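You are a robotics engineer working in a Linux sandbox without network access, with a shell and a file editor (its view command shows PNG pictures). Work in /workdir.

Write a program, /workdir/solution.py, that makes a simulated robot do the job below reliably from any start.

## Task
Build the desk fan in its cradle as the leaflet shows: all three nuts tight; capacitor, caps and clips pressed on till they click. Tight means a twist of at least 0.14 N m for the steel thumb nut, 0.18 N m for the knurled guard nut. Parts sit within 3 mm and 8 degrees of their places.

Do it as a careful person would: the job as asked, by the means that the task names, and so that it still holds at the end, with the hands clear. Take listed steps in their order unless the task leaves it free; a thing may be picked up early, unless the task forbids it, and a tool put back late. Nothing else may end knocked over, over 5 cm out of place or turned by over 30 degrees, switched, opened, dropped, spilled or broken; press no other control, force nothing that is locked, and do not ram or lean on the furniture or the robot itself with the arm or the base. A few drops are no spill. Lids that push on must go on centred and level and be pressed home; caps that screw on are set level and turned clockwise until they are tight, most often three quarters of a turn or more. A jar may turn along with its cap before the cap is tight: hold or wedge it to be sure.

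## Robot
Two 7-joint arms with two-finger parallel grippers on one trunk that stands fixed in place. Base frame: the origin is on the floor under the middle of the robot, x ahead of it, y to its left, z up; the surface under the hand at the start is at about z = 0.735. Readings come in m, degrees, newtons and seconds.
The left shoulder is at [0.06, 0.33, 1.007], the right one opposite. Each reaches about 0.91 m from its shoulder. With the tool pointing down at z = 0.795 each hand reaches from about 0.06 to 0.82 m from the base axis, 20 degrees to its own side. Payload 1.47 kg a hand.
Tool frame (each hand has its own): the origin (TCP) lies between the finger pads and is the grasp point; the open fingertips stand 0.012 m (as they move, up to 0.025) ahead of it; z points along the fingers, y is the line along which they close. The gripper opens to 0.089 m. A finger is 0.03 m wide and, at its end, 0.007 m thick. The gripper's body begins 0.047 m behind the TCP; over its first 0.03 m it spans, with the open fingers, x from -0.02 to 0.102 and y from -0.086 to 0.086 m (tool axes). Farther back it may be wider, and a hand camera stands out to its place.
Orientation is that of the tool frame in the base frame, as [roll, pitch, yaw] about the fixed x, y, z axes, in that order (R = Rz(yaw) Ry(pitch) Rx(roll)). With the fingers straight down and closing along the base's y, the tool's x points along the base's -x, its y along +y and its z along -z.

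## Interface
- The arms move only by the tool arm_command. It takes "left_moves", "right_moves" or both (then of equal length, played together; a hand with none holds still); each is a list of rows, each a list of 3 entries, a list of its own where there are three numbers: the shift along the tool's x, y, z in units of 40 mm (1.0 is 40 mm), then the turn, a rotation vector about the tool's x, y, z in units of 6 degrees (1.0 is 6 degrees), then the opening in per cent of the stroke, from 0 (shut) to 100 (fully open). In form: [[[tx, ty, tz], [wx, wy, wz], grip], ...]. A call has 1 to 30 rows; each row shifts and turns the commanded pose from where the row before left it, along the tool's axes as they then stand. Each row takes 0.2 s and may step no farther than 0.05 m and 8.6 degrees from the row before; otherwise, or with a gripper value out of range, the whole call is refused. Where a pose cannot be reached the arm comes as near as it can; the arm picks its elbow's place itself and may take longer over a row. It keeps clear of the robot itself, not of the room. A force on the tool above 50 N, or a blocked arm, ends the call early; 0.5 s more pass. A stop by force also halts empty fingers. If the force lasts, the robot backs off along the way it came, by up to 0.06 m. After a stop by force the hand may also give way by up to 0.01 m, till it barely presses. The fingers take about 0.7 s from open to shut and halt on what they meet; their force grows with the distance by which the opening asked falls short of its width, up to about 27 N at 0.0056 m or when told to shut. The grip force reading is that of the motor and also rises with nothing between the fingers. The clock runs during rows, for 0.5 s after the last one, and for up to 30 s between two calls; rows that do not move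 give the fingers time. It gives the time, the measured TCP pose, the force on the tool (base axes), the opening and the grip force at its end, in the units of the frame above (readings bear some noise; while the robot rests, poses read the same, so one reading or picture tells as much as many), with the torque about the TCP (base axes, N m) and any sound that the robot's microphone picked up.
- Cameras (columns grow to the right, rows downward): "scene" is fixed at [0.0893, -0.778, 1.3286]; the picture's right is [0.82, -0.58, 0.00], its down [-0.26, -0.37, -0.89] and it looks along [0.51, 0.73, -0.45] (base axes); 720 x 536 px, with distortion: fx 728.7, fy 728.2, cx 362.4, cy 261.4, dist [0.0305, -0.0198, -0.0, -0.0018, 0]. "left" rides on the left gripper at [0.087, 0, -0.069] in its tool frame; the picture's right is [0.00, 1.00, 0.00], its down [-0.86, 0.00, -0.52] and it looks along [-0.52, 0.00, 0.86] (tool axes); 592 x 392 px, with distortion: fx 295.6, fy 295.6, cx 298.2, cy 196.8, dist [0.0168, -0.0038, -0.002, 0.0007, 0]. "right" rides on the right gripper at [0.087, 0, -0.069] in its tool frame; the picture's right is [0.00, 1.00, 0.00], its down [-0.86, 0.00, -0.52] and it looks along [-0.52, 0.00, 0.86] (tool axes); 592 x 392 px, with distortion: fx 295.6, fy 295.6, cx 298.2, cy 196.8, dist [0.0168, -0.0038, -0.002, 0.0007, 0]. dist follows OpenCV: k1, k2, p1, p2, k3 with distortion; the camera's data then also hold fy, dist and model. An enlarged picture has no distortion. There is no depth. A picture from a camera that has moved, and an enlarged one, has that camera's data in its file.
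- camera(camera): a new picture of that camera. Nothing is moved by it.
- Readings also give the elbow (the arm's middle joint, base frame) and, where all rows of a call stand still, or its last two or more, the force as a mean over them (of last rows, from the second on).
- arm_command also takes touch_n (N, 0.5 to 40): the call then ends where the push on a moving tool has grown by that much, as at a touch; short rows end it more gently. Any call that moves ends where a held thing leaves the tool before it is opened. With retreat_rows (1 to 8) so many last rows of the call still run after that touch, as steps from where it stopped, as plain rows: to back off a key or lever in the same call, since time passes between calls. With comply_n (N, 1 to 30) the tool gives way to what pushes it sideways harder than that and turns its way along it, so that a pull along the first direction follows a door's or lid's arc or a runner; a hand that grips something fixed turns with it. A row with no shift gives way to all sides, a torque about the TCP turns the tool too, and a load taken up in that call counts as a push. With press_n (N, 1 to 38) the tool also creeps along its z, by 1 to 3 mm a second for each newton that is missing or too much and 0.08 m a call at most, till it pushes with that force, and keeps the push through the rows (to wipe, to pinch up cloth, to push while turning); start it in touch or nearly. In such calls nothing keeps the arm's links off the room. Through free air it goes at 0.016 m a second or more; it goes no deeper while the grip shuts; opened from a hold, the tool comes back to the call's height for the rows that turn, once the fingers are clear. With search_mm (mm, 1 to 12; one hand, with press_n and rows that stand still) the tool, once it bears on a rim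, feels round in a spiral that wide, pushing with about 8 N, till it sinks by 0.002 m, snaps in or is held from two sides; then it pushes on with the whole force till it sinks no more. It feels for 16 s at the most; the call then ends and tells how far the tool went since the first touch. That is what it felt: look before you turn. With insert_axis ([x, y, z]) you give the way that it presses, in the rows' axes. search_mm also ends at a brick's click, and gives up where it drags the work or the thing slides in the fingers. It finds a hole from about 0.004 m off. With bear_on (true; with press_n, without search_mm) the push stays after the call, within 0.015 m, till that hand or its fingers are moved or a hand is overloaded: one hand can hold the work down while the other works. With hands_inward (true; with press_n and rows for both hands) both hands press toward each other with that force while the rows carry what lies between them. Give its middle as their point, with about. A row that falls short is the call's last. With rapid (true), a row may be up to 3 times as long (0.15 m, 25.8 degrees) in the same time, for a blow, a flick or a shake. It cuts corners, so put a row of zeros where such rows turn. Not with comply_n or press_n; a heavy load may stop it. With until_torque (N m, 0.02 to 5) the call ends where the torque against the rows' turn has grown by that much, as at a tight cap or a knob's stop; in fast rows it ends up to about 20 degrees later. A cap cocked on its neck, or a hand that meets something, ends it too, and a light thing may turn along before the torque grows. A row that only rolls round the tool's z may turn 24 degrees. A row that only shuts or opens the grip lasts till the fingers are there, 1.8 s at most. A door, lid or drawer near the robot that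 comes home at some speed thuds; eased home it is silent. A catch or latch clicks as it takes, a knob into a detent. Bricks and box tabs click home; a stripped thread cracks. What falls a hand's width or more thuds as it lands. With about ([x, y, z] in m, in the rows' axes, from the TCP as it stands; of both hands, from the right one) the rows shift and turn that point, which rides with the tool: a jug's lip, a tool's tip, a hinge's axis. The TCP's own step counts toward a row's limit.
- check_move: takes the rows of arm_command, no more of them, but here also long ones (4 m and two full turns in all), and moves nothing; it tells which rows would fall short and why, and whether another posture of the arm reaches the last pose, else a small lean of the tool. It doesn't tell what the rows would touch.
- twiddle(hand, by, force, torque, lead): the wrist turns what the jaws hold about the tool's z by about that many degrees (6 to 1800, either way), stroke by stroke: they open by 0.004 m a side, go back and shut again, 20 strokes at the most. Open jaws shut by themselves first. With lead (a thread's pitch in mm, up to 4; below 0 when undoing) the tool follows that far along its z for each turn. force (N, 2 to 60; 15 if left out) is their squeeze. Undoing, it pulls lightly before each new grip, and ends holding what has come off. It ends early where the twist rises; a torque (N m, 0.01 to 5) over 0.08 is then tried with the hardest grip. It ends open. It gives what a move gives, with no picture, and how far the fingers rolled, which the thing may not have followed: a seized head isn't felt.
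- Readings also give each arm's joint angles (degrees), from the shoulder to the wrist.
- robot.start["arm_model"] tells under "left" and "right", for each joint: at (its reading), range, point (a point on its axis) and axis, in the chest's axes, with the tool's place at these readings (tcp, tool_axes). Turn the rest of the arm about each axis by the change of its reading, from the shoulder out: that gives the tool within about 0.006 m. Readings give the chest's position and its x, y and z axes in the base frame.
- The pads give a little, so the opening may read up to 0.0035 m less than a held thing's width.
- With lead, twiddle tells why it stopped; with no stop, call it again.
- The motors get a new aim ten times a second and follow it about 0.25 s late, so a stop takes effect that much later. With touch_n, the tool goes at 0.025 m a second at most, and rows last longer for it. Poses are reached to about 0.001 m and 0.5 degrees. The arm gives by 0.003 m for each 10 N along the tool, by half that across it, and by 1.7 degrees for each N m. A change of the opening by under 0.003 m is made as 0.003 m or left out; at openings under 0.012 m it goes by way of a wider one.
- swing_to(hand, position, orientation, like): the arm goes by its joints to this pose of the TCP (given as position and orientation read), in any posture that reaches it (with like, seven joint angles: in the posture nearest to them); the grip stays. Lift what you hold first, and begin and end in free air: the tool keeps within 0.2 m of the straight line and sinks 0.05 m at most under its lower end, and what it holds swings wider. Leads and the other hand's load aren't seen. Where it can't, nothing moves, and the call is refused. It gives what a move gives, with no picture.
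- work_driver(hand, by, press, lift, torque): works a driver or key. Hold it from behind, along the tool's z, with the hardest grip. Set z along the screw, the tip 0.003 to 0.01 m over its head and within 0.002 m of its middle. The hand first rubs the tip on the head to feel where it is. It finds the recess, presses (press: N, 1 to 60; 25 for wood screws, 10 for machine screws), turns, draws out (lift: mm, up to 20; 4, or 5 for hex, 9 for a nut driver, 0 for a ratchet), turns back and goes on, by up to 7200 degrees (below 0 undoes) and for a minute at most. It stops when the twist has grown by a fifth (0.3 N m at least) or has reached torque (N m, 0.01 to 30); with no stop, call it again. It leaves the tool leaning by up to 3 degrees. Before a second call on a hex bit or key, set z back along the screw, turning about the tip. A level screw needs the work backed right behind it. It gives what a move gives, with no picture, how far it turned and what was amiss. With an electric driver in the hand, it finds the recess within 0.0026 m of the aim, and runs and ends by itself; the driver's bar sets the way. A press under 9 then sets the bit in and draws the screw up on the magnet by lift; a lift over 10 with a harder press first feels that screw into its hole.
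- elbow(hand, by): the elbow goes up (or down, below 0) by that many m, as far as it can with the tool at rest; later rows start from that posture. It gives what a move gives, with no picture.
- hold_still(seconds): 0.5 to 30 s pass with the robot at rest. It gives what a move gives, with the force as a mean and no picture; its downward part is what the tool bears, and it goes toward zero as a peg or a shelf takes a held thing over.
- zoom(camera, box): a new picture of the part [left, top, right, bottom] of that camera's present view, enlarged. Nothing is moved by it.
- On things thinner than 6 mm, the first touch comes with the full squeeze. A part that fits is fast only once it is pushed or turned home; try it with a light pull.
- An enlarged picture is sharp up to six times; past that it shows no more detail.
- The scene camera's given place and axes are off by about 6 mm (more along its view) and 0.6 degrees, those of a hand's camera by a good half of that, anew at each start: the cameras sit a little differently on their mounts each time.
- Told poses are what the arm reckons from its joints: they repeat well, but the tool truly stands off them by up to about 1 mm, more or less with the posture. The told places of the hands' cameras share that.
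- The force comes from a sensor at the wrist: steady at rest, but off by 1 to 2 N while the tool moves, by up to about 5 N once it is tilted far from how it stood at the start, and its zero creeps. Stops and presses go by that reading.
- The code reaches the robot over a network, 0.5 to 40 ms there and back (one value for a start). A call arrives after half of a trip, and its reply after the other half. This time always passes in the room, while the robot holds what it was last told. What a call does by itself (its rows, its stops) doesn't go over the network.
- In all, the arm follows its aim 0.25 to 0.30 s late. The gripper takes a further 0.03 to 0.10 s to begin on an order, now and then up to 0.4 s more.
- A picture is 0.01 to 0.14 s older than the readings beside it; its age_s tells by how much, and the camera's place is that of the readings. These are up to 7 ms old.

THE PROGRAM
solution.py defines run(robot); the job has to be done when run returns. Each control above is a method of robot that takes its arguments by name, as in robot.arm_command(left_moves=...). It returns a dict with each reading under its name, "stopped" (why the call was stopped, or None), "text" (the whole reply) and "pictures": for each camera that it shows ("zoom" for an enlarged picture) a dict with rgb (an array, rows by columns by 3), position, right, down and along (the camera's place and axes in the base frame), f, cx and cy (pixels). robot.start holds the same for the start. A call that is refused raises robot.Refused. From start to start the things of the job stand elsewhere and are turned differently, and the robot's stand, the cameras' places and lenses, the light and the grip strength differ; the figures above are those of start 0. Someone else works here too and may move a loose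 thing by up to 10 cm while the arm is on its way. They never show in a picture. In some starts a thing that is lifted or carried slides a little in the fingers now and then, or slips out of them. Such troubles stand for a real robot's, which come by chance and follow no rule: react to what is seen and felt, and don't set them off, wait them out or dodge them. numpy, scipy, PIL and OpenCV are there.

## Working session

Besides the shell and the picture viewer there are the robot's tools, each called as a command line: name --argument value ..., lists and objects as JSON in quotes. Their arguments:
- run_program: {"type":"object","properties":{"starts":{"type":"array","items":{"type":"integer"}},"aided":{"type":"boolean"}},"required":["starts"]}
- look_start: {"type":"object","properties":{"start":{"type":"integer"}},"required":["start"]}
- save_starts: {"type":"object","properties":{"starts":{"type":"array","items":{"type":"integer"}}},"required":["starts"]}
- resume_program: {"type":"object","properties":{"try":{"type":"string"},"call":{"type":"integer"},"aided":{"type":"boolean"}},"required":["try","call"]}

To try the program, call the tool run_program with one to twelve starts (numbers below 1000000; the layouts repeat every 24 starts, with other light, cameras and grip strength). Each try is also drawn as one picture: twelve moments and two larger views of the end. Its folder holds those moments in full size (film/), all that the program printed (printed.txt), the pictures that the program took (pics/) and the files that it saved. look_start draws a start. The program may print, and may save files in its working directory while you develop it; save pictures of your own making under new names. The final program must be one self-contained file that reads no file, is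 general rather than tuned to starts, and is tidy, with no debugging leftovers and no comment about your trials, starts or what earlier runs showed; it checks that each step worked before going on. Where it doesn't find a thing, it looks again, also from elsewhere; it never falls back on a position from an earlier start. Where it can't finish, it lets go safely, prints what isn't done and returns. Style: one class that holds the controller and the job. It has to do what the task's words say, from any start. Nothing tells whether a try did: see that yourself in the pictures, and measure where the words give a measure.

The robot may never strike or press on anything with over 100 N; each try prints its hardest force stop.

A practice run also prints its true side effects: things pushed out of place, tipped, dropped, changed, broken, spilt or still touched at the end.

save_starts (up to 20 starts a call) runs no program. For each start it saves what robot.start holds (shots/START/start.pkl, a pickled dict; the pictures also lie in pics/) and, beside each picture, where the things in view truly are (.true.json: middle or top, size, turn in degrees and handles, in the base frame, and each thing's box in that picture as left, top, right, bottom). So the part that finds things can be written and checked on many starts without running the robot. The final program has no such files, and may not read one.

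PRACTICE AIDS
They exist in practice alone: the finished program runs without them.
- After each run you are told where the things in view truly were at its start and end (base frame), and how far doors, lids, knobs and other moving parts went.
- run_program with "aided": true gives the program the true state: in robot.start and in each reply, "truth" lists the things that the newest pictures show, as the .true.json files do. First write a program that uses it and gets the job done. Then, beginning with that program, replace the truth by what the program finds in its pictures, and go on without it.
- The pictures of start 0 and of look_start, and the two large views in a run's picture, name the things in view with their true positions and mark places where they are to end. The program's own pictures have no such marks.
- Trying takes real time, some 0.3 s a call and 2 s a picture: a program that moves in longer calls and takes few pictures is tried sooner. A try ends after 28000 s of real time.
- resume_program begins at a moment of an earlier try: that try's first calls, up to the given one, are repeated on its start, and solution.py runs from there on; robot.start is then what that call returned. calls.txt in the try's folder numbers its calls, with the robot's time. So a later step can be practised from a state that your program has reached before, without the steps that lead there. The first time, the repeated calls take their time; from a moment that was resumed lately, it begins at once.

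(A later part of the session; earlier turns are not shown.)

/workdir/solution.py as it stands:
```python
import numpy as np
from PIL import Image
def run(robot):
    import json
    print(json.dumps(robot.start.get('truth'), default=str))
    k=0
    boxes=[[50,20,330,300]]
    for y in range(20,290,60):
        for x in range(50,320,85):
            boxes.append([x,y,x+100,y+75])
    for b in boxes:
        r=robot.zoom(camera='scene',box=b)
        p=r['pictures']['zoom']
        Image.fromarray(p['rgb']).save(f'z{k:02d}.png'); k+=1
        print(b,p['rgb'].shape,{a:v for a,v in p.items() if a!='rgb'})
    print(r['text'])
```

run_program --starts '[3]' --aided true

```text
start 3: the program ran to its end; ended at 7 s after 21 calls; force stops 0; side effects: none; picture: runs/003_start3/film.png
truly, at the start (base frame, m): bronze bush middle [0.766, 0.136, 0.741], turned 67.0 degrees; oil wick ring middle [0.473, 0.179, 0.739], turned -87.0 degrees; motor stator middle [0.483, -0.042, 0.753], turned -5.0 degrees; motor rotor middle [0.775, 0.048, 0.752], turned -88.0 degrees; thrust collar middle [0.617, 0.229, 0.74], turned -30.0 degrees; spacer sleeve middle [0.562, 0.21, 0.741], turned 61.0 degrees; spacer sleeve middle [0.591, -0.03, 0.741], turned 116.0 degrees; motor end bell middle [0.397, -0.142, 0.754], turned -178.0 degrees; rear fan guard middle [0.76, 0.348, 0.757], turned -90.0 degrees; fan propeller middle [0.584, 0.348, 0.744], turned -98.0 degrees; front fan guard middle [0.729, -0.148, 0.754], turned -5.0 degrees; steel thumb nut middle [0.532, -0.17, 0.741], turned -176.0 degrees; steel thumb nut middle [0.464, -0.242, 0.741], turned 131.0 degrees; motor capacitor middle [0.426, 0.278, 0.743], turned 125.0 degrees; knurled guard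 nut middle [0.404, 0.137, 0.74], turned -163.0 degrees; spinner cap middle [0.702, 0.202, 0.742], turned 138.0 degrees
truly, at the end (base frame, m): bronze bush middle [0.766, 0.136, 0.741], turned 67.0 degrees; oil wick ring middle [0.473, 0.179, 0.739], turned -87.0 degrees; motor stator middle [0.483, -0.042, 0.753], turned -5.0 degrees; motor rotor middle [0.775, 0.048, 0.752], turned -88.0 degrees; thrust collar middle [0.617, 0.229, 0.74], turned -30.0 degrees; spacer sleeve middle [0.562, 0.21, 0.741], turned 61.0 degrees; spacer sleeve middle [0.591, -0.03, 0.741], turned 116.0 degrees; motor end bell middle [0.397, -0.142, 0.754], turned -178.0 degrees; rear fan guard middle [0.76, 0.348, 0.757], turned -90.0 degrees; fan propeller middle [0.584, 0.348, 0.744], turned -98.0 degrees; front fan guard middle [0.729, -0.148, 0.754], turned -5.0 degrees; steel thumb nut middle [0.532, -0.17, 0.741], turned -176.0 degrees; steel thumb nut middle [0.464, -0.242, 0.741], turned 131.0 degrees; motor capacitor middle [0.426, 0.278, 0.743], turned 125.0 degrees; knurled guard nut middle [0.404, 0.137, 0.74], turned -163.0 degrees; spinner cap middle [0.702, 0.202, 0.742], turned 138.0 degrees
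'cy': 873.1, 'age_s': 0.128}
[305, 140, 405, 215] (540, 720, 3) {'position': array([0.1679, 0.7573, 1.4798]), 'right': array([-0.8296, -0.5584,  0.    ]), 'down': array([-0.3604,  0.5355, -0.7638]), 'along': array([ 0.4265, -0.6336, -0.6455]), 'f': 5112.9, 'cx': 413.1, 'cy': 873.7, 'age_s': 0.107}
[50, 200, 150, 275] (540, 720, 3) {'position': array([0.1679, 0.7573, 1.4798]), 'right': array([-0.8296, -0.5584,  0.    ]), 'down': array([-0.3604,  0.5355, -0.7638]), 'along': array([ 0.4265, -0.6336, -0.6455]), 'f': 5129.8, 'cx': 2242.8, 'cy': 442.1, 'age_s': 0.126}
[135, 200, 235, 275] (540, 720, 3) {'position': array([0.1679, 0.7573, 1.4798]), 'right': array([-0.8296, -0.5584,  0.    ]), 'down': array([-0.3604,  0.5355, -0.7638]), 'along': array([ 0.4265, -0.6336, -0.6455]), 'f': 5118.5, 'cx': 1633.0, 'cy': 441.7, 'age_s': 0.105}
[220, 200, 320, 275] (540, 720, 3) {'position': array([0.1679, 0.7573, 1.4798]), 'right': array([-0.8296, -0.5584,  0.    ]), 'down': array([-0.3604,  0.5355, -0.7638]), 'along': array([ 0.4265, -0.6336, -0.6455]), 'f': 5112.9, 'cx': 1023.7, 'cy': 441.9, 'age_s': 0.127}
[305, 200, 405, 275] (540, 720, 3) {'position': array([0.1679, 0.7573, 1.4798]), 'right': array([-0.8296, -0.5584,  0.    ]), 'down': array([-0.3604,  0.5355, -0.7638]), 'along': array([ 0.4265, -0.6336, -0.6455]), 'f': 5112.9, 'cx': 413.1, 'cy': 441.9, 'age_s': 0.129}
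[50, 260, 150, 335] (540, 720, 3) {'position': array([0.1679, 0.7573, 1.4798]), 'right': array([-0.8296, -0.5584,  0.    ]), 'down': array([-0.3604,  0.5355, -0.7638]), 'along': array([ 0.4265, -0.6336, -0.6455]), 'f': 5129.8, 'cx': 2242.5, 'cy': 9.9, 'age_s': 0.104}
[135, 260, 235, 335] (540, 720, 3) {'position': array([0.1679, 0.7573, 1.4798]), 'right': array([-0.8296, -0.5584,  0.    ]), 'down': array([-0.3604,  0.5355, -0.7638]), 'along': array([ 0.4265, -0.6336, -0.6455]), 'f': 5124.1, 'cx': 1634.4, 'cy': 9.9, 'age_s': 0.11}
[220, 260, 320, 335] (540, 720, 3) {'position': array([0.1679, 0.7573, 1.4798]), 'right': array([-0.8296, -0.5584,  0.    ]), 'down': array([-0.3604,  0.5355, -0.7638]), 'along': array([ 0.4265, -0.6336, -0.6455]), 'f': 5112.9, 'cx': 1023.7, 'cy': 9.9, 'age_s': 0.105}
[305, 260, 405, 335] (540, 720, 3) {'position': array([0.1679, 0.7573, 1.4798]), 'right': array([-0.8296, -0.5584,  0.    ]), 'down': array([-0.3604,  0.5355, -0.7638]), 'along': array([ 0.4265, -0.6336, -0.6455]), 'f': 5112.9, 'cx': 413.1, 'cy': 9.9, 'age_s': 0.117}
7.20 times; it has an f, cx and cy of its own
```

```bash
cd /workdir; ls -R runs/003_start3 | head -80; head -c 600 runs/003_start3/printed.txt; cat runs/003_start3/calls.txt | head -5
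```

```text
runs/003_start3:
calls.txt
film
film.png
pics
printed.txt
solution.py
z00.png
z01.png
z02.png
z03.png
z04.png
z05.png
z06.png
z07.png
z08.png
z09.png
z10.png
z11.png
z12.png
z13.png
z14.png
z15.png
z16.png
z17.png
z18.png
z19.png
z20.png

runs/003_start3/film:
00_0s.png
01_0s.png
02_0s.png
03_5s.png
04_5s.png
05_5s.png
06_5s.png
07_5s.png
08_5s.png
09_7s.png
10_7s.png
11_7s.png

runs/003_start3/pics:
000_left.json
000_left.png
000_right.json
000_right.png
000_scene.json
000_scene.png
001_zoom.json
001_zoom.png
002_zoom.json
002_zoom.png
003_zoom.json
003_zoom.png
004_zoom.json
004_zoom.png
005_zoom.json
005_zoom.png
006_zoom.json
006_zoom.png
007_zoom.json
007_zoom.png
008_zoom.json
008_zoom.png
009_zoom.json
009_zoom.png
010_zoom.json
010_zoom.png
011_zoom.json
011_zoom.png
012_zoom.json
012_zoom.png
013_zoom.json
013_zoom.png
014_zoom.json
014_zoom.png
015_zoom.json
015_zoom.png
[{"name": "bronze bush", "centre": [0.766, 0.136, 0.741], "size": [0.014, 0.014, 0.012], "yaw": 67.0, "tilt": 0, "foot_top_z": [0.735, 0.747]}, {"name": "oil wick ring", "centre": [0.473, 0.179, 0.739], "size": [0.034, 0.034, 0.008], "yaw": -87.0, "tilt": 0, "foot_top_z": [0.735, 0.743]}, {"name": "motor stator", "centre": [0.483, -0.042, 0.753], "size": [0.113, 0.056, 0.036], "yaw": -5.0, "tilt": 0, "foot_top_z": [0.735, 0.771]}, {"name": "motor rotor", "centre": [0.775, 0.048, 0.752], "size": [0.034, 0.034, 0.12], "yaw": -88.0, "tilt": 90, "foot_top_z": [0.728, 0.775]}, {"name": "thrust coll1 0.1 s zoom
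2 0.4 s zoom
3 0.7 s zoom
4 1.1 s zoom
5 1.4 s zoom
```

View /workdir/runs/003_start3/z00.png

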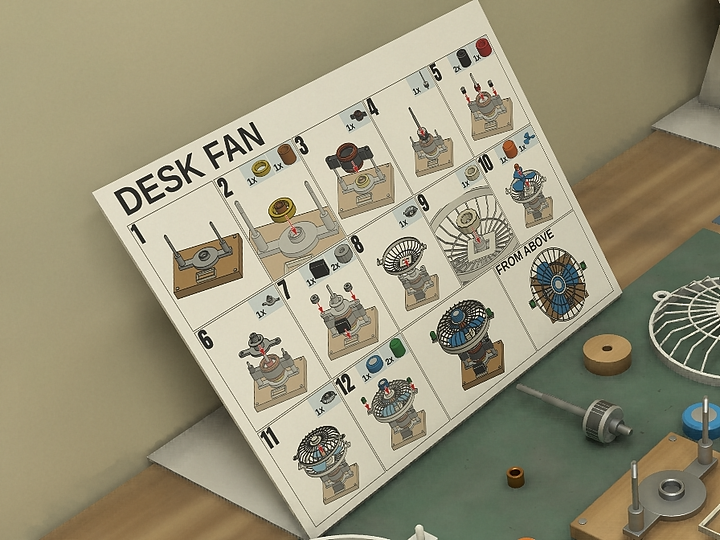

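```bash
cd /workdir; cat > /tmp/mos.py <<'E'
import json,numpy as np,cv2
D='runs/003_start3/pics/'
J=[json.load(open(D+f'{i:03d}_zoom.json')) for i in range(1,22)]
I=[cv2.imread(D+f'{i:03d}_zoom.png') for i in range(1,22)]
def K(j): return np.array([[j['f'],0,j['cx']],[0,j['f'],j['cy']],[0,0,1]])
src=np.float32([[92,192],[477,-2],[622,292],[312,537]])
W,H=2400,1750
dst=np.float32([[0,0],[W,0],[W,H],[0,H]])
M=cv2.getPerspectiveTransform(src,dst)
out=cv2.warpPerspective(I[0],M,(W,H),flags=cv2.INTER_CUBIC)
for j,im in zip(J[1:],I[1:]):
    Hm=M@K(J[0])@np.linalg.inv(K(j))
    w=cv2.warpPerspective(im,Hm,(W,H),flags=cv2.INTER_CUBIC)
    m=cv2.warpPerspective(np.pad(np.ones((520,700),np.uint8),10),Hm,(W,H),flags=cv2.INTER_NEAREST)
    out[m>0]=w[m>0]
cv2.imwrite('leaflet.png',out)
cv2.imwrite('/tmp/l1.png',out[200:750]);cv2.imwrite('/tmp/l2.png',out[700:1250]);cv2.imwrite('/tmp/l3.png',out[1200:1750])
E
python3 /tmp/mos.py
```

```text
Traceback (most recent call last):
  File "/tmp/mos.py", line 3, in <module>
    J=[json.load(open(D+f'{i:03d}_zoom.json')) for i in range(1,22)]
                 ~~~~^^^^^^^^^^^^^^^^^^^^^^^^
FileNotFoundError: [Errno 2] No such file or directory: 'runs/003_start3/pics/018_zoom.json'
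```

View /workdir/leaflet.png

```text
The path /workdir/leaflet.png does not exist. Please provide a valid path.
```

```bash
cd /workdir; ls runs/003_start3/pics; python3 - <<'E'
import re
s=open('/tmp/mos.py').read()
s=s.replace("J=[json.load(open(D+f'{i:03d}_zoom.json')) for i in range(1,22)]","""import re
J=[]
for l in open('runs/003_start3/printed.txt'):
    m=re.search(r"'f': ([-\\d.]+), 'cx': ([-\\d.]+), 'cy': ([-\\d.]+)",l)
    if m: J.append(dict(f=float(m[1]),cx=float(m[2]),cy=float(m[3])))
""").replace("I=[cv2.imread(D+f'{i:03d}_zoom.png') for i in range(1,22)]","I=[cv2.imread(f'runs/003_start3/z{i:02d}.png') for i in range(21)]")
open('/tmp/mos.py','w').write(s)
E
python3 /tmp/mos.py
```

```text
000_left.json
000_left.png
000_right.json
000_right.png
000_scene.json
000_scene.png
001_zoom.json
001_zoom.png
002_zoom.json
002_zoom.png
003_zoom.json
003_zoom.png
004_zoom.json
004_zoom.png
005_zoom.json
005_zoom.png
006_zoom.json
006_zoom.png
007_zoom.json
007_zoom.png
008_zoom.json
008_zoom.png
009_zoom.json
009_zoom.png
010_zoom.json
010_zoom.png
011_zoom.json
011_zoom.png
012_zoom.json
012_zoom.png
013_zoom.json
013_zoom.png
014_zoom.json
014_zoom.png
015_zoom.json
015_zoom.png
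016_zoom.json
016_zoom.png
017_zoom.json
017_zoom.png
019_zoom.json
019_zoom.png
020_zoom.json
020_zoom.png
021_zoom.json
021_zoom.png
022_zoom.json
022_zoom.png
```

View /workdir/leaflet.png

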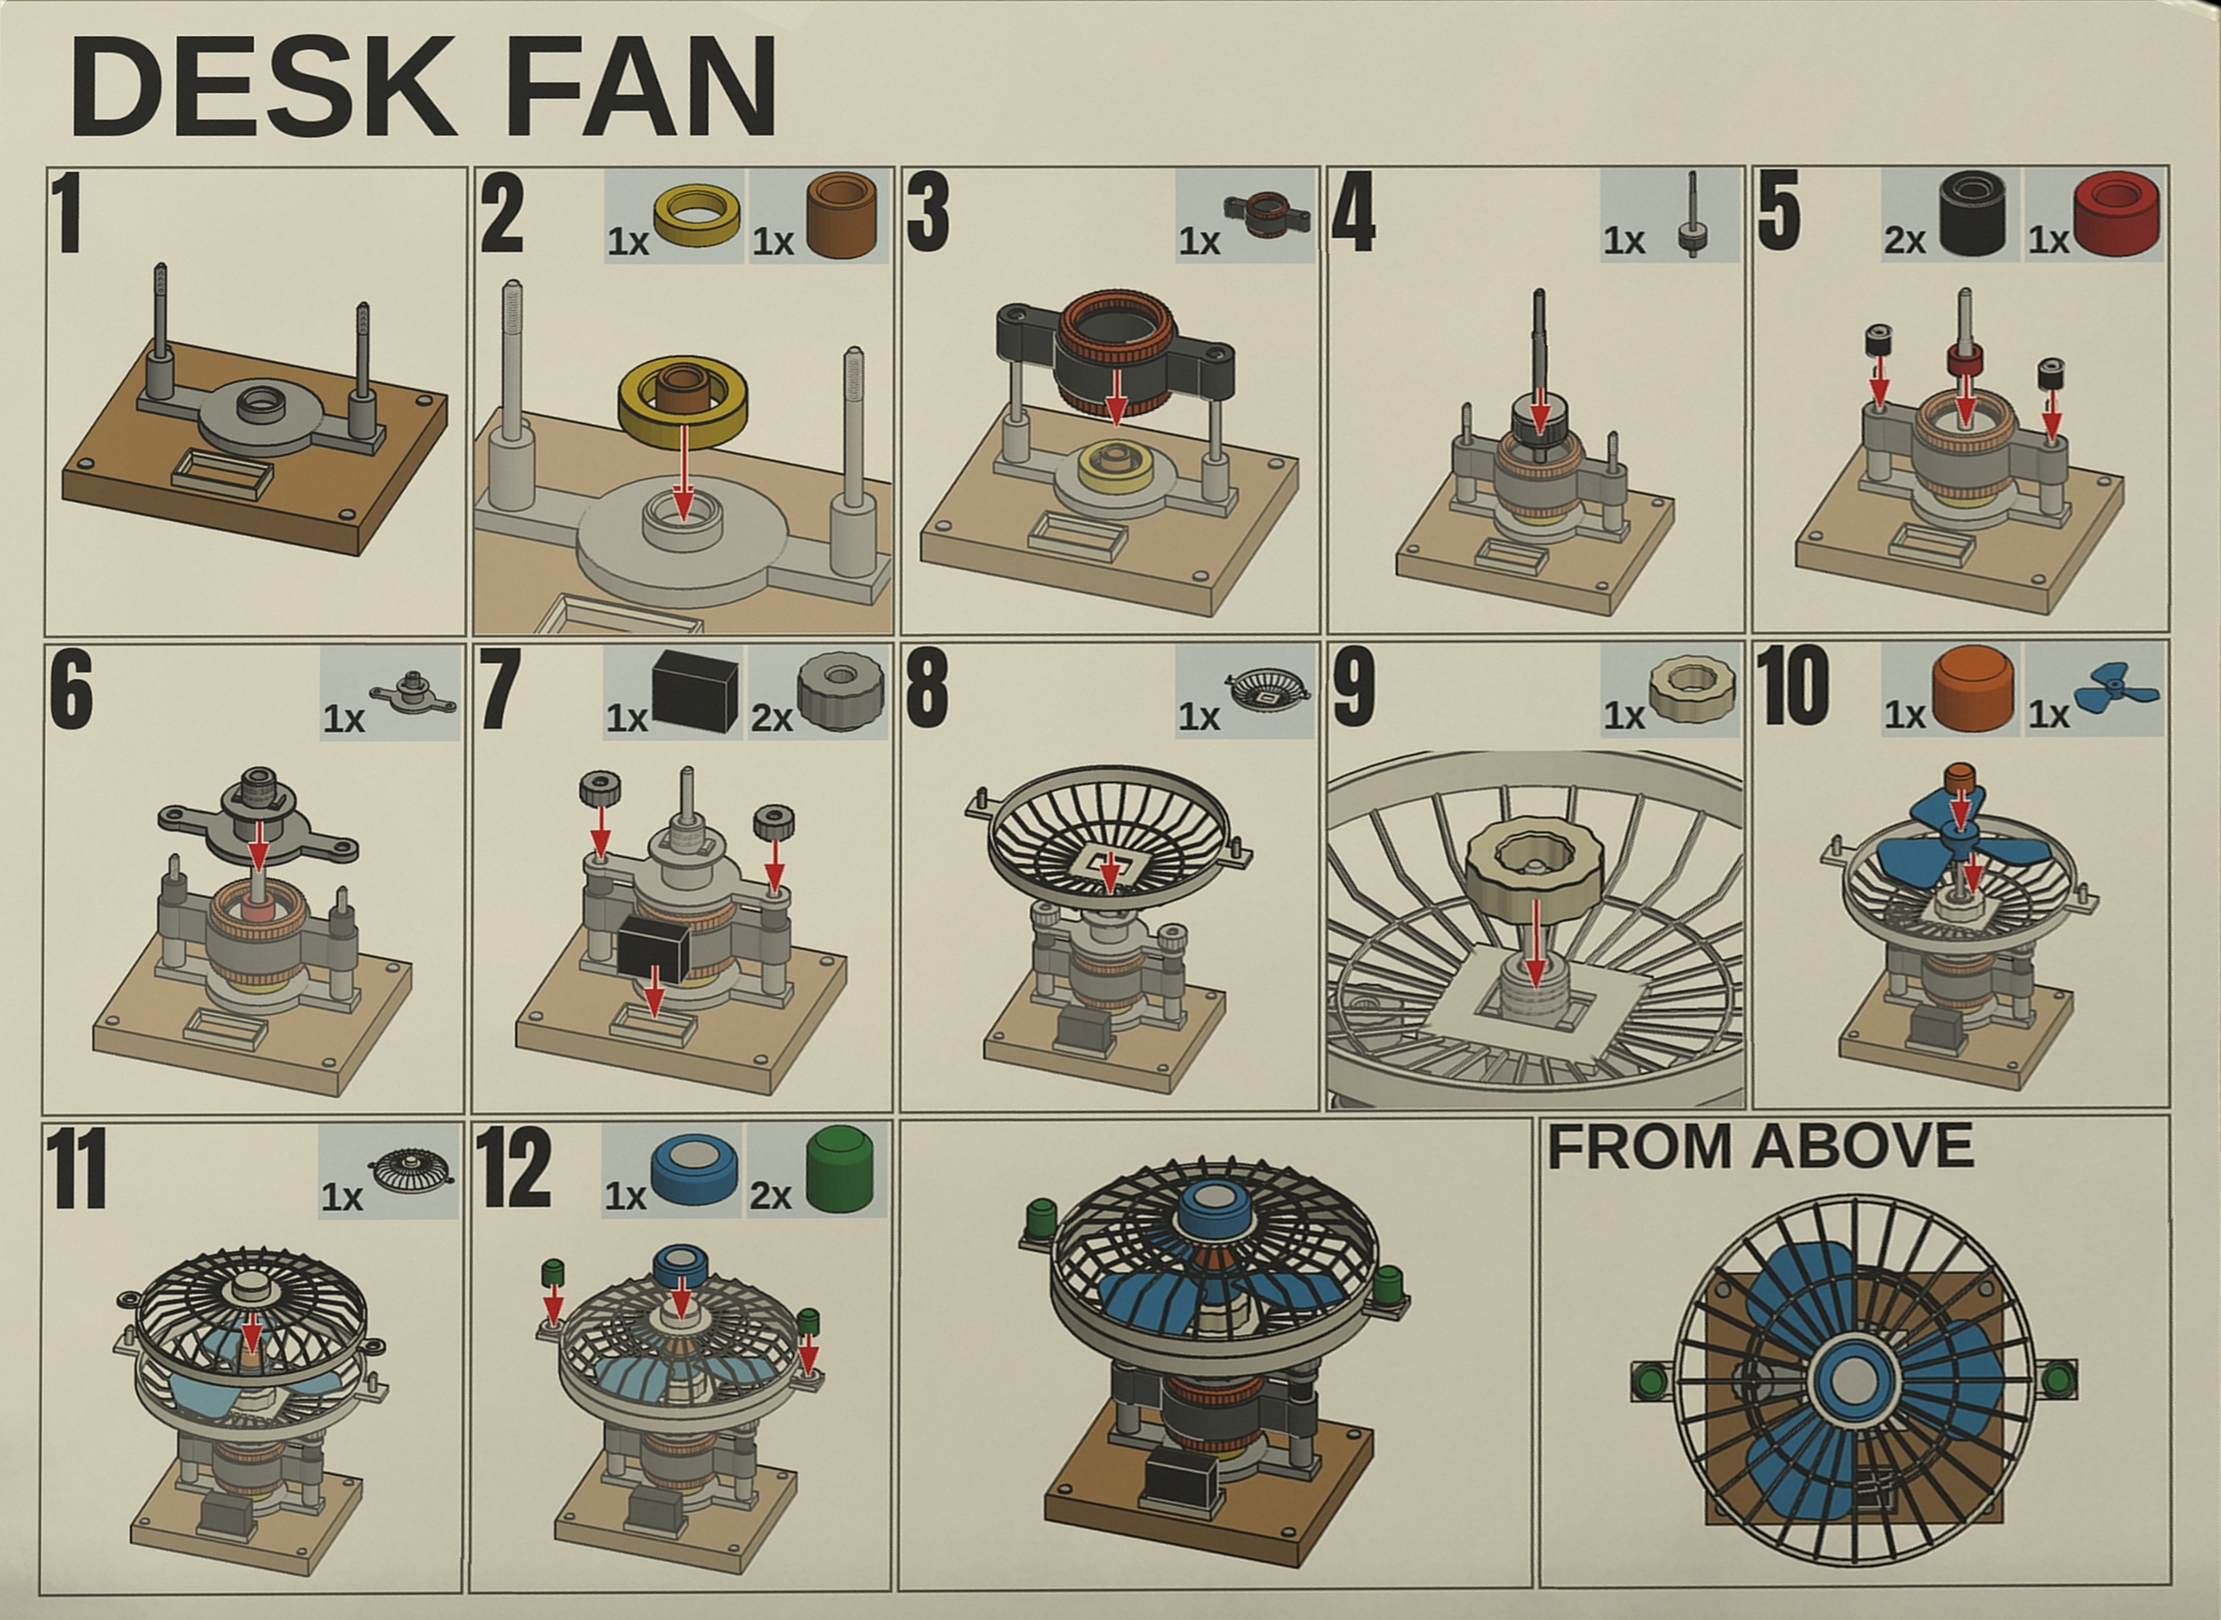

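```bash
cd /workdir; python3 -c "
from PIL import Image
import pickle
W=Image.new('RGB',(500*4,331*6))
for i in range(24):
    s=pickle.load(open(f'shots/{i}/start.pkl','rb'))
    W.paste(Image.fromarray(s['pictures']['right']['rgb']).resize((500,331)),(500*(i%4),331*(i//4)))
    p=s['pictures']
    print(i,s['left_position'],s['right_position'],s['right_orientation'],s['chest position'],p['scene']['position'],p['scene']['f'],p['right']['f'],p['left']['f'],p['right']['rgb'].shape)
W.save('/tmp/m.png')
"
```

```text
0 [0.4542, 0.2546, 1.015] [0.4563, -0.0781, 1.0183] [-180.0, 0.0, -180.0] [0.0001, -0.0, 1.007] [ 0.0893 -0.778   1.3286] 728.7 295.6 295.6 (392, 592, 3)
1 [0.397, 0.2394, 1.0563] [0.3604, -0.1527, 1.0913] [-180.0, 0.0, -180.0] [-0.0001, -0.0002, 1.007] [0.0954 0.7817 1.3888] 678.5 295.6 295.6 (392, 592, 3)
2 [0.4142, 0.2068, 1.0552] [0.3503, -0.1763, 1.1004] [-179.9, 0.0, -180.0] [0.0001, -0.0001, 1.0071] [ 0.1899 -0.7445  1.4793] 614.2 295.6 295.6 (392, 592, 3)
3 [0.3691, 0.2783, 1.1184] [0.3724, -0.1221, 1.109] [-179.9, -0.1, 180.0] [0.0001, -0.0, 1.0071] [0.1679 0.7573 1.4798] 710.5 295.6 295.6 (392, 592, 3)
4 [0.4413, 0.2364, 1.0514] [0.4197, -0.1939, 1.0751] [-180.0, 0.0, -179.9] [-0.0002, -0.0001, 1.0071] [0.2786 0.1032 1.8399] 622.6 295.6 295.6 (392, 592, 3)
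5 [0.4224, 0.1887, 1.0697] [0.4179, -0.1996, 1.0834] [-180.0, 0.1, 180.0] [-0.0, -0.0, 1.0068] [ 0.2254 -0.8222  1.4605] 592.5 295.6 295.6 (392, 592, 3)
6 [0.4165, 0.2029, 1.018] [0.383, -0.0801, 1.0614] [180.0, 0.0, 180.0] [-0.0001, 0.0, 1.0069] [ 0.1157 -0.6761  1.3841] 630.9 295.6 295.6 (392, 592, 3)
7 [0.4266, 0.1789, 1.0457] [0.4156, -0.2035, 1.0889] [-180.0, 0.0, -180.0] [0.0001, 0.0002, 1.0071] [ 0.4176 -0.1244  1.8411] 639.1 295.6 295.6 (392, 592, 3)
8 [0.4247, 0.1842, 1.0391] [0.4182, -0.1981, 1.0544] [179.9, 0.1, -180.0] [-0.0, 0.0001, 1.007] [ 0.2419 -0.7711  1.508 ] 728.7 295.6 295.6 (392, 592, 3)
9 [0.4298, 0.1708, 1.0413] [0.4429, -0.1332, 1.0626] [-179.9, 0.0, -179.8] [-0.0, -0.0001, 1.0072] [0.1941 0.7706 1.44  ] 679.4 295.6 295.6 (392, 592, 3)
10 [0.4276, 0.1763, 1.0291] [0.4234, -0.1857, 1.0204] [179.9, 0.1, -179.9] [-0.0, 0.0001, 1.007] [ 0.1533 -0.7759  1.4572] 707.3 295.6 295.6 (392, 592, 3)
11 [0.4488, 0.1124, 1.0408] [0.4094, -0.216, 1.0899] [180.0, 0.0, 180.0] [0.0002, -0.0001, 1.0069] [ 0.2024 -0.9135  1.0818] 728.7 295.6 295.6 (392, 592, 3)
12 [0.3758, 0.1097, 1.1053] [0.3692, -0.1297, 1.1087] [-180.0, 0.0, -179.9] [-0.0, -0.0001, 1.007] [ 0.2848 -0.7718  1.5983] 652.6 295.6 295.6 (392, 592, 3)
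13 [0.4129, 0.2108, 1.0265] [0.4125, -0.2112, 1.0245] [-179.9, 0.1, -179.9] [0.0001, -0.0001, 1.007] [0.2542 0.6975 1.4974] 661.8 295.6 295.6 (392, 592, 3)
14 [0.4076, 0.217, 1.0871] [0.4353, -0.1567, 1.048] [179.9, 0.1, -179.9] [0.0001, -0.0, 1.007] [ 0.0999 -0.7543  1.4904] 713.4 295.6 295.6 (392, 592, 3)
15 [0.3922, 0.2445, 1.0977] [0.3833, -0.0811, 1.1128] [180.0, 0.0, 180.0] [0.0001, -0.0001, 1.0069] [0.2744 0.8857 1.3862] 645.4 295.6 295.6 (392, 592, 3)
16 [0.455, 0.3232, 1.0276] [0.3785, -0.1017, 1.1021] [180.0, 0.0, 179.9] [0.0001, -0.0001, 1.0072] [ 0.2206 -0.7905  1.2491] 723.5 295.6 295.6 (392, 592, 3)
17 [0.4218, 0.1906, 1.0153] [0.3746, -0.1142, 1.0876] [-180.0, -0.1, -179.9] [-0.0, 0.0001, 1.0071] [ 0.2605 -0.627   1.6009] 641.3 295.6 295.6 (392, 592, 3)
18 [0.3743, 0.1164, 1.0742] [0.3575, -0.1584, 1.0979] [-180.0, 0.1, -179.8] [-0.0001, -0.0001, 1.0071] [ 0.2182 -0.7774  1.4559] 605.3 295.6 295.6 (392, 592, 3)
19 [0.4241, 0.1849, 1.0276] [0.4098, -0.2149, 1.0276] [180.0, 0.0, -179.9] [-0.0001, -0.0, 1.0069] [0.3457 0.8327 1.1854] 668.0 295.6 295.6 (392, 592, 3)
20 [0.3841, 0.2581, 1.0953] [0.4526, -0.0972, 1.0336] [180.0, -0.1, 179.9] [-0.0001, 0.0002, 1.007] [ 0.069  -0.7123  1.0782] 728.7 295.6 295.6 (392, 592, 3)
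21 [0.4363, 0.1549, 1.0662] [0.3768, -0.1072, 1.1125] [-180.0, 0.0, -180.0] [-0.0001, -0.0002, 1.007] [0.2296 0.746  1.4306] 640.0 295.6 295.6 (392, 592, 3)
22 [0.3573, 0.1611, 1.1074] [0.4196, -0.194, 1.0168] [-180.0, 0.1, -179.8] [0.0002, -0.0, 1.007] [0.3632 0.1967 1.799 ] 584.5 295.6 295.6 (392, 592, 3)
23 [0.4424, 0.1352, 1.029] [0.4079, -0.2194, 1.0991] [179.8, 0.0, 179.9] [0.0, 0.0, 1.0073] [0.2589 0.7472 1.4708] 639.5 295.6 295.6 (392, 592, 3)
```

View /tmp/m.png

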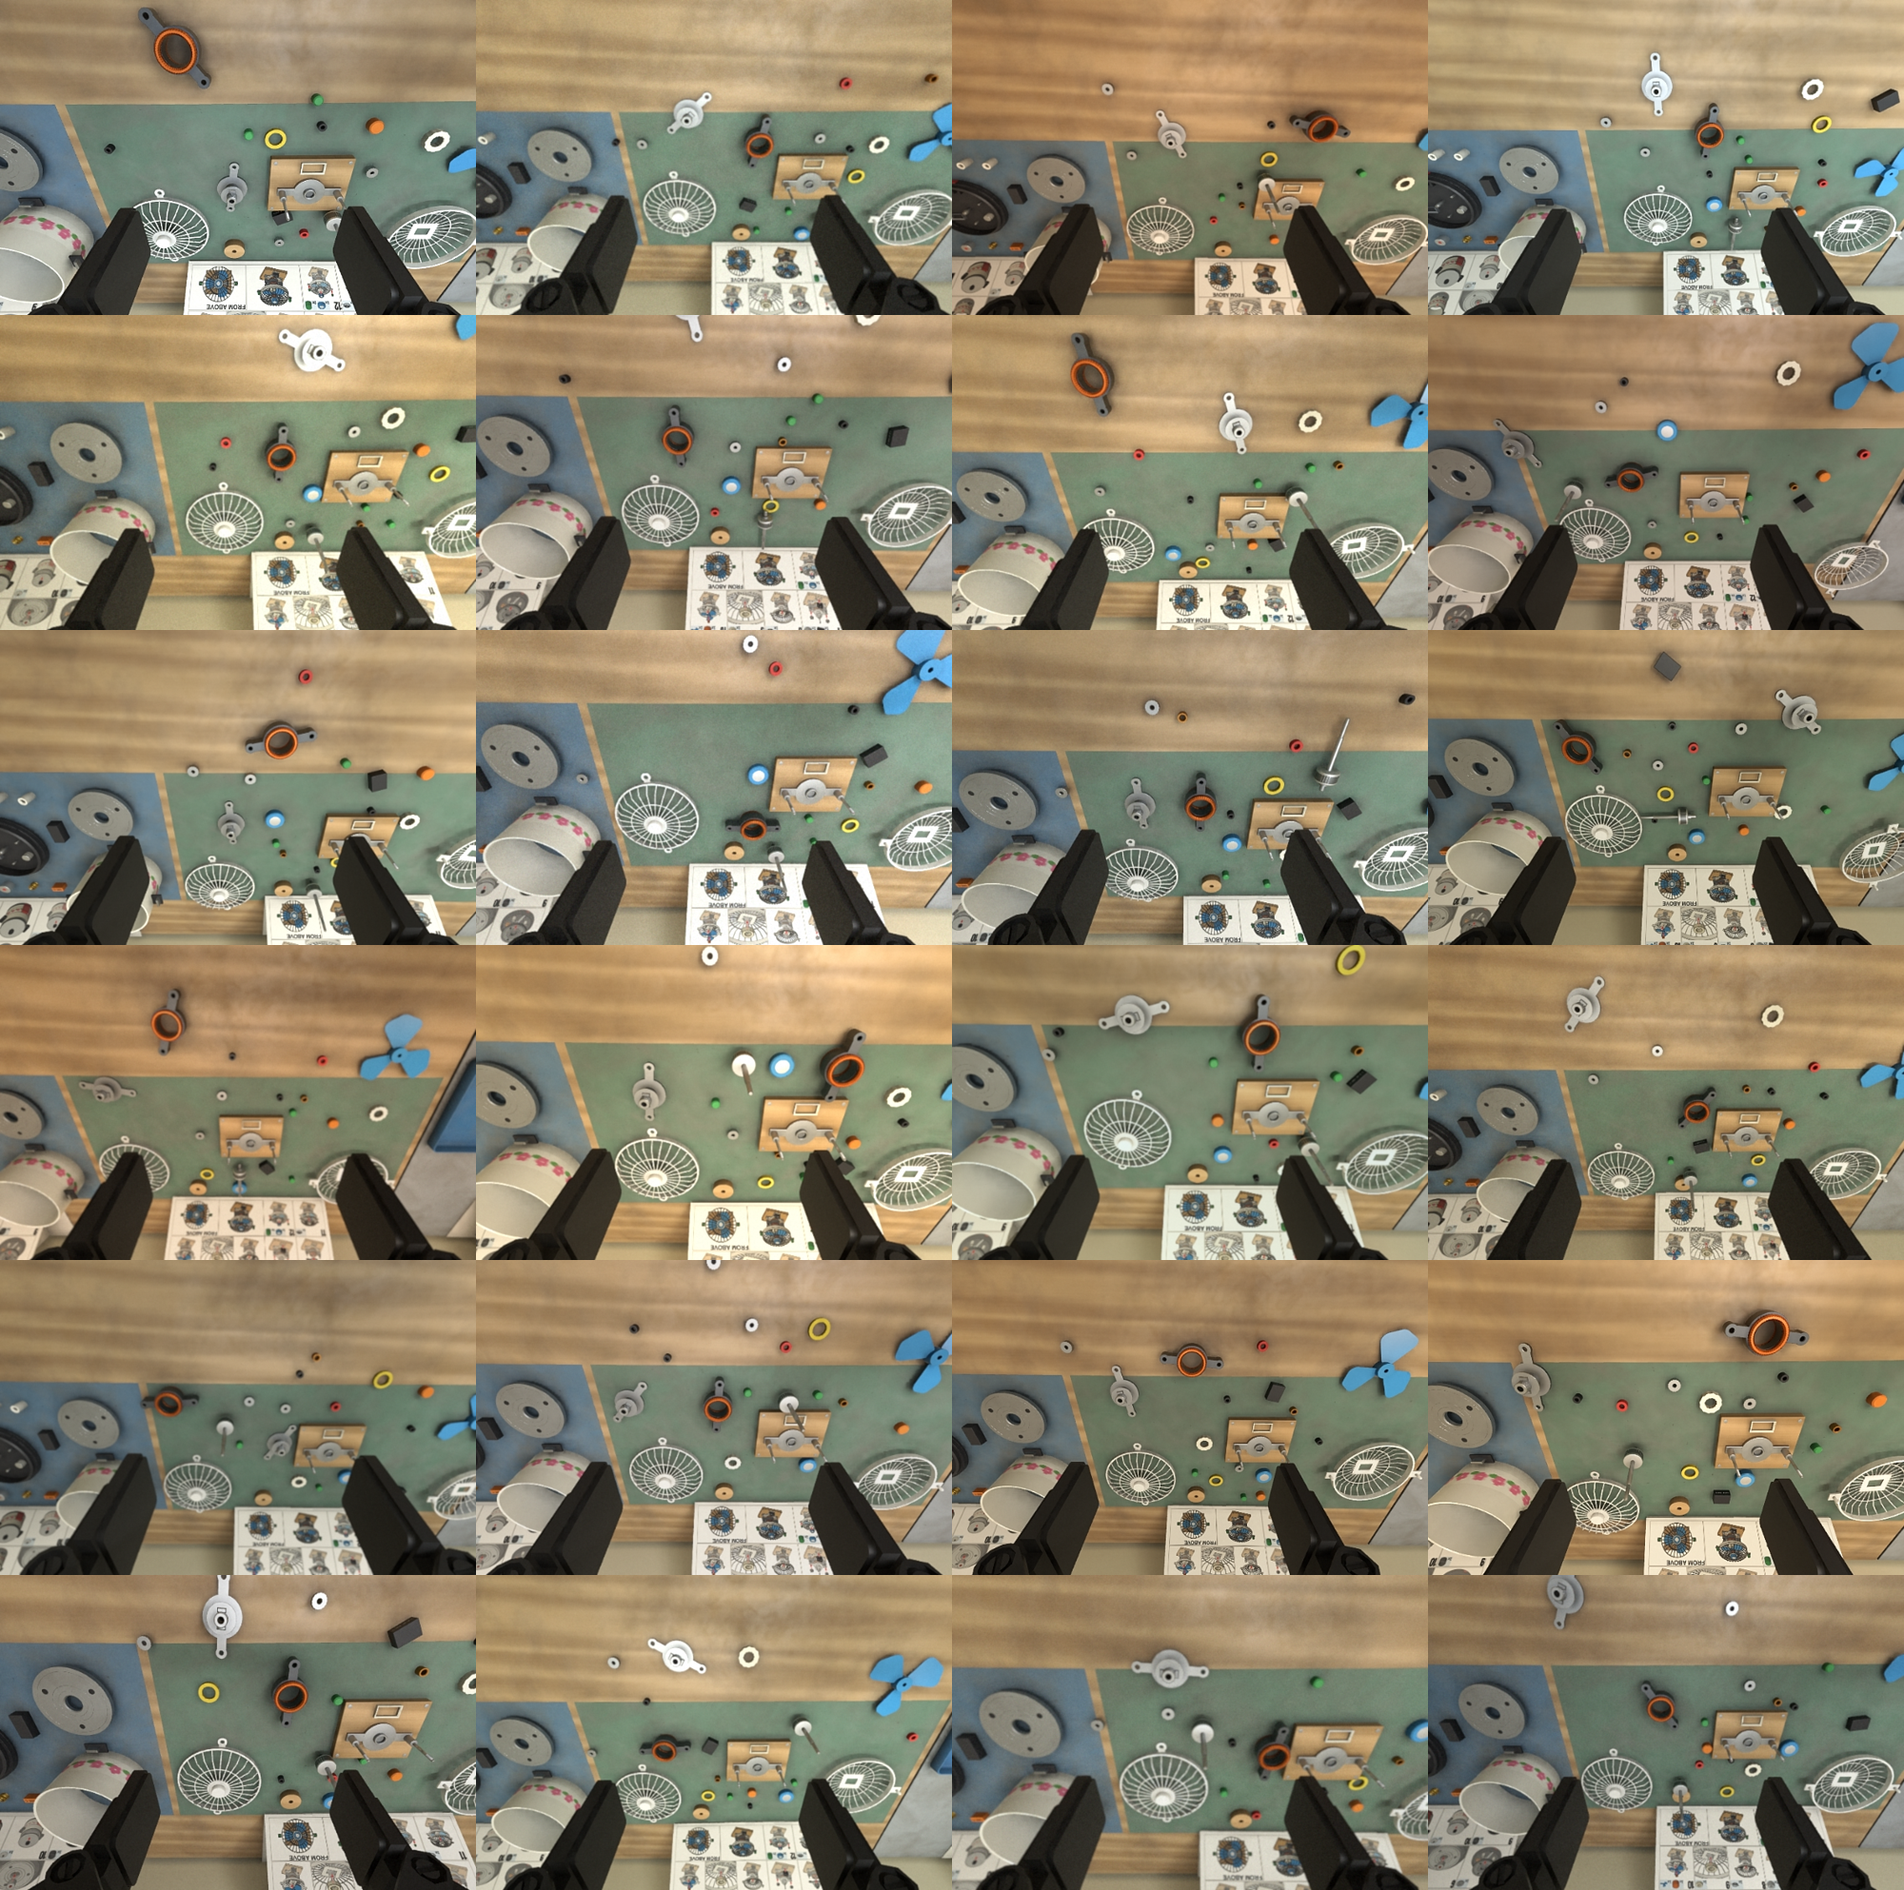

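```bash
mkdir -p /workdir/dev; cd /workdir; cat > dev/base.py <<'E'
import numpy as np, cv2, pickle, time, os
from scipy.spatial.transform import Rotation as Rot
def rpy(o): return Rot.from_euler('xyz',o,degrees=True).as_matrix()
def down(az,tilt=0):
    """tool pointing down, tool x toward azimuth az; tilt>0 swings the fingers toward -x (camera looks flatter)"""
    return Rot.from_euler('z',az,degrees=True).as_matrix()@np.diag([1.,-1,-1])@Rot.from_euler('y',-tilt,degrees=True).as_matrix()
CAMP=np.array([0.087,0,-0.069]); CAMA=np.array([-0.516,0,0.8566])
class B:
    def __init__(s,robot):
        s.r=robot; s.last=robot.start; s.g={'left':100,'right':100}; s.n=0
    def pose(s,h): return np.array(s.last[h+'_position']), rpy(s.last[h+'_orientation'])
    def rows(s,h,p,R,g,step=0.04,ang=8):
        p0,R0=s.pose(h)
        w=Rot.from_matrix(R0.T@R).as_rotvec(degrees=True); d=np.array(p)-p0
        n=int(max(1,np.ceil(np.linalg.norm(d)/step),np.ceil(np.linalg.norm(w)/ang)))
        rows=[];Rk=R0
        for k in range(n):
            rows.append([(Rk.T@d/n/0.04).tolist(),(w/n/6).tolist(),g]); Rk=Rk@Rot.from_rotvec(w/n,degrees=True).as_matrix()
        return rows
    def move(s,h,p,R=None,g=None,step=0.04,ang=8,still=0,**kw):
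        if R is None: R=s.pose(h)[1]
        if g is not None: s.g[h]=g
        rows=s.rows(h,p,R,s.g[h],step,ang)+[[[0,0,0],[0,0,0],s.g[h]]]*still
        while rows:
            s.last=s.r.arm_command(**{h+'_moves':rows[:30]},**kw); rows=rows[30:]
        q,Q=s.pose(h)
        print('move',h,np.round(p,4),'err mm',np.round((q-p)*1000,1),'deg',np.round(Rot.from_matrix(R.T@Q).as_rotvec(degrees=True),2),'t',s.last['clock'],'F',s.last[h+'_contact_force'],'w',s.last[h+'_width'],s.last[h+'_gripper_force'],s.last['stopped'],s.last[h+'_joint angles'])
        return s.last
    def save(s,name,pic,h=None):
        d=dict(pic); 
        if h: d['tool']=s.pose(h); d['q']=s.last[h+'_joint angles']; d['width']=s.last[h+'_width']
        cv2.imwrite(name+'.png',pic['rgb'][:,:,::-1]); d.pop('rgb'); pickle.dump(d,open(name+'.pkl','wb'))
    def cam(s,h,name):
        s.last=s.r.camera(camera=h); s.save(name,s.last['pictures'][h],h if h!='scene' else None); return s.last['pictures'][h]
    def zoom(s,h,name,P,size):
        p,R=s.pose(h); c=p+R@CAMP; a=R@CAMA; ri=R[:,1]; dn=np.cross(a,ri)
        v=np.array(P)-c; z=v@a; u=298.2+295.6*(v@ri)/z; w=196.8+295.6*(v@dn)/z; hs=max(295.6*size/z/2,33)
        box=[int(max(0,u-hs*1.5)),int(max(0,w-hs)),int(min(592,u+hs*1.5)),int(min(392,w+hs))]
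        r=s.r.zoom(camera=h,box=box); s.save(name,r['pictures']['zoom'],h); return r
    def lookpose(s,P,az,tilt,dist):
        R=down(az,tilt); return np.array(P)-R@CAMA*dist-R@CAMP,R
E
cat dev/base.py > solution.py; cat >> solution.py <<'E'
def run(robot):
    print(os.getcwd(), os.path.exists('/workdir/dev/base.py'))
    b=B(robot); h='right'
    t=time.time()
    r=b.move(h,[0.5,-0.1,0.95],down(180)); print(time.time()-t); print(r['text']); print(r.keys(), r['pictures'].keys())
    for i in range(3):
        b.move(h,[0.5,-0.1,0.95],down(180))
    r=robot.hold_still(seconds=1); print(r['text'])
    t=time.time()
    r=robot.check_move(right_moves=[[[-10,0,0],[0,0,0],100]]); print(time.time()-t, r['text'], r.keys())
    # finger tip extension against the table
    b.move(h,[0.36,-0.35,0.80],down(150))
    for g in (100,70,45,25,12,0):
        b.move(h,[0.36,-0.35,0.775],down(150),g,still=5)
        b.cam(h,f'fing{g}')
        t=time.time()
        r=b.move(h,[0.36,-0.35,0.735],down(150),g,step=0.002,touch_n=3); print(time.time()-t)
        r=robot.hold_still(seconds=1); b.last=r; print(g,r['right_width'],r['right_position'],r['right_contact_force'])
        b.move(h,[0.36,-0.35,0.775],down(150))
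    print(b.last['text'])
    b.move(h,[0.36,-0.35,0.95],down(150),100)
E
```

```text
(no output)
```

run_program --starts '[0]'

```text
start 0: the program crashed; ended at 9 s after 9 calls; force stops 0; side effects: none; picture: runs/004_start0/film.png
truly, at the start (base frame, m): bronze bush middle [0.345, 0.213, 0.741], turned 150.0 degrees; oil wick ring middle [0.541, -0.021, 0.739], turned 175.0 degrees; motor stator middle [0.409, -0.156, 0.753], turned 39.0 degrees; motor rotor middle [0.702, 0.096, 0.795], turned -148.0 degrees; thrust collar middle [0.762, 0.054, 0.74], turned 48.0 degrees; spacer sleeve middle [0.52, 0.049, 0.741], turned -14.0 degrees; spacer sleeve middle [0.558, -0.291, 0.741], turned 50.0 degrees; motor end bell middle [0.644, -0.093, 0.754], turned 175.0 degrees; rear fan guard middle [0.76, 0.298, 0.757], turned -90.0 degrees; fan propeller middle [0.585, 0.335, 0.744], turned -90.0 degrees; front fan guard middle [0.75, -0.229, 0.754], turned 0.0 degrees; steel thumb nut middle [0.605, 0.149, 0.741], turned -62.0 degrees; steel thumb nut middle [0.784, 0.004, 0.741], turned 4.0 degrees; motor capacitor middle [0.709, 0.004, 0.743], turned -63.0 degrees; knurled guard nut middle [0.547, 0.234, 0.74], turned -88.0 degrees; spinner cap middle [0.52, 0.131, 0.742], turned -53.0 degrees
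truly, at the end (base frame, m): bronze bush middle [0.345, 0.213, 0.741], turned 150.0 degrees; oil wick ring middle [0.541, -0.021, 0.739], turned 175.0 degrees; motor stator middle [0.409, -0.156, 0.753], turned 39.0 degrees; motor rotor middle [0.702, 0.096, 0.795], turned -148.0 degrees; thrust collar middle [0.762, 0.054, 0.74], turned 48.0 degrees; spacer sleeve middle [0.52, 0.049, 0.741], turned -14.0 degrees; spacer sleeve middle [0.558, -0.291, 0.741], turned 50.0 degrees; motor end bell middle [0.644, -0.093, 0.754], turned 175.0 degrees; rear fan guard middle [0.76, 0.298, 0.757], turned -90.0 degrees; fan propeller middle [0.585, 0.335, 0.744], turned -90.0 degrees; front fan guard middle [0.75, -0.229, 0.754], turned 0.0 degrees; steel thumb nut middle [0.605, 0.149, 0.741], turned -62.0 degrees; steel thumb nut middle [0.784, 0.004, 0.741], turned 4.0 degrees; motor capacitor middle [0.709, 0.004, 0.743], turned -63.0 degrees; knurled guard nut middle [0.547, 0.234, 0.74], turned -88.0 degrees; spinner cap middle [0.52, 0.131, 0.742], turned -53.0 degrees
3]
move right [ 0.5  -0.1   0.95] err mm [-0.3  0.9  0. ] deg [ 0. -0. -0.] t 3.5 F [-0.2, -0.3, 0.1] w 0.0887 0.1 None [25.7, 6.0, 2.1, 112.7, -0.3, 61.4, -152.1]
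clock: 5.1
left_position: [0.4541, 0.2547, 1.015]
left_orientation: [-179.8, -0.1, -179.8]
left_contact_force: [-0.2, 0.0, 0.0]
left_mean force: [-0.08, -0.08, 0.02]
left_ft_torque: [-0.01, -0.03, 0.0]
left_width: 0.0887
left_gripper_force: 0.1
left_joint angles: [73.4, -26.6, -53.0, 123.3, -21.6, 74.6, -150.2]
left_elbow: [0.071, 0.441, 1.283]
right_position: [0.4997, -0.0992, 0.95]
right_orientation: [-180.0, 0.0, -180.0]
right_contact_force: [-0.1, -0.4, 0.0]
right_mean force: [-0.2, -0.28, 0.04]
right_ft_torque: [0.07, -0.01, -0.01]
right_width: 0.0887
right_gripper_force: 0.1
right_joint angles: [25.7, 6.0, 2.1, 112.7, -0.3, 61.3, -152.1]
right_elbow: [0.1339, -0.2919, 1.2931]
chest position: [0.0001, -0.0, 1.007]
chest axes: [[1.0, 0.0, 0.0], [0.0, 1.0, 0.0], [0.0, 0.0, 1.0]]
0.5986554622650146 right hand would fall short: row 1 (row 1: the arm is stretched; short by 0.182 m and 0.0 degrees; no clear posture reaches the last pose from here) dict_keys(['stopped', 'text', 'right hand would fall short', 'pictures'])
move right [ 0.36 -0.35  0.8 ] err mm [-0.6 -0.5 -0.2] deg [-0.3  0.2  0.2] t 7.5 F [-0.1, -0.3, 0.3] w 0.0887 0.1 None [8.3, -13.2, -13.6, 162.8, -5.5, 30.1, -150.1]
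move right [ 0.36  -0.35   0.775] err mm [0.2 0.3 0. ] deg [ 0.4 -0.4  0.1] t 9.2 F [0.1, 0.0, 0.1] w 0.0887 0.1 None [8.8, -7.3, -13.5, 163.4, -5.4, 23.6, -149.5]
Traceback (most recent call last):
  File "solution.py", line 56, in run
    b.cam(h,f'fing{g}')
    ~~~~~^^^^^^^^^^^^^^
  File "solution.py", line 34, in cam
    s.last=s.r.camera(camera=h); s.save(name,s.last['pictures'][h],h if h!='scene' else None); return s.last['pictures'][h]
                                 ~~~~~~^^^^^^^^^^^^^^^^^^^^^^^^^^^^^^^^^^^^^^^^^^^^^^^^^^^^^^
  File "solution.py", line 31, in save
    if h: d['tool']=s.pose(h); d['q']=s.last[h+'_joint angles']; d['width']=s.last[h+'_width']
                    ~~~~~~^^^
  File "solution.py", line 11, in pose
    def pose(s,h): return np.array(s.last[h+'_position']), rpy(s.last[h+'_orientation'])
                                   ~~~~~~^^^^^^^^^^^^^^^
KeyError: 'right_position'
```

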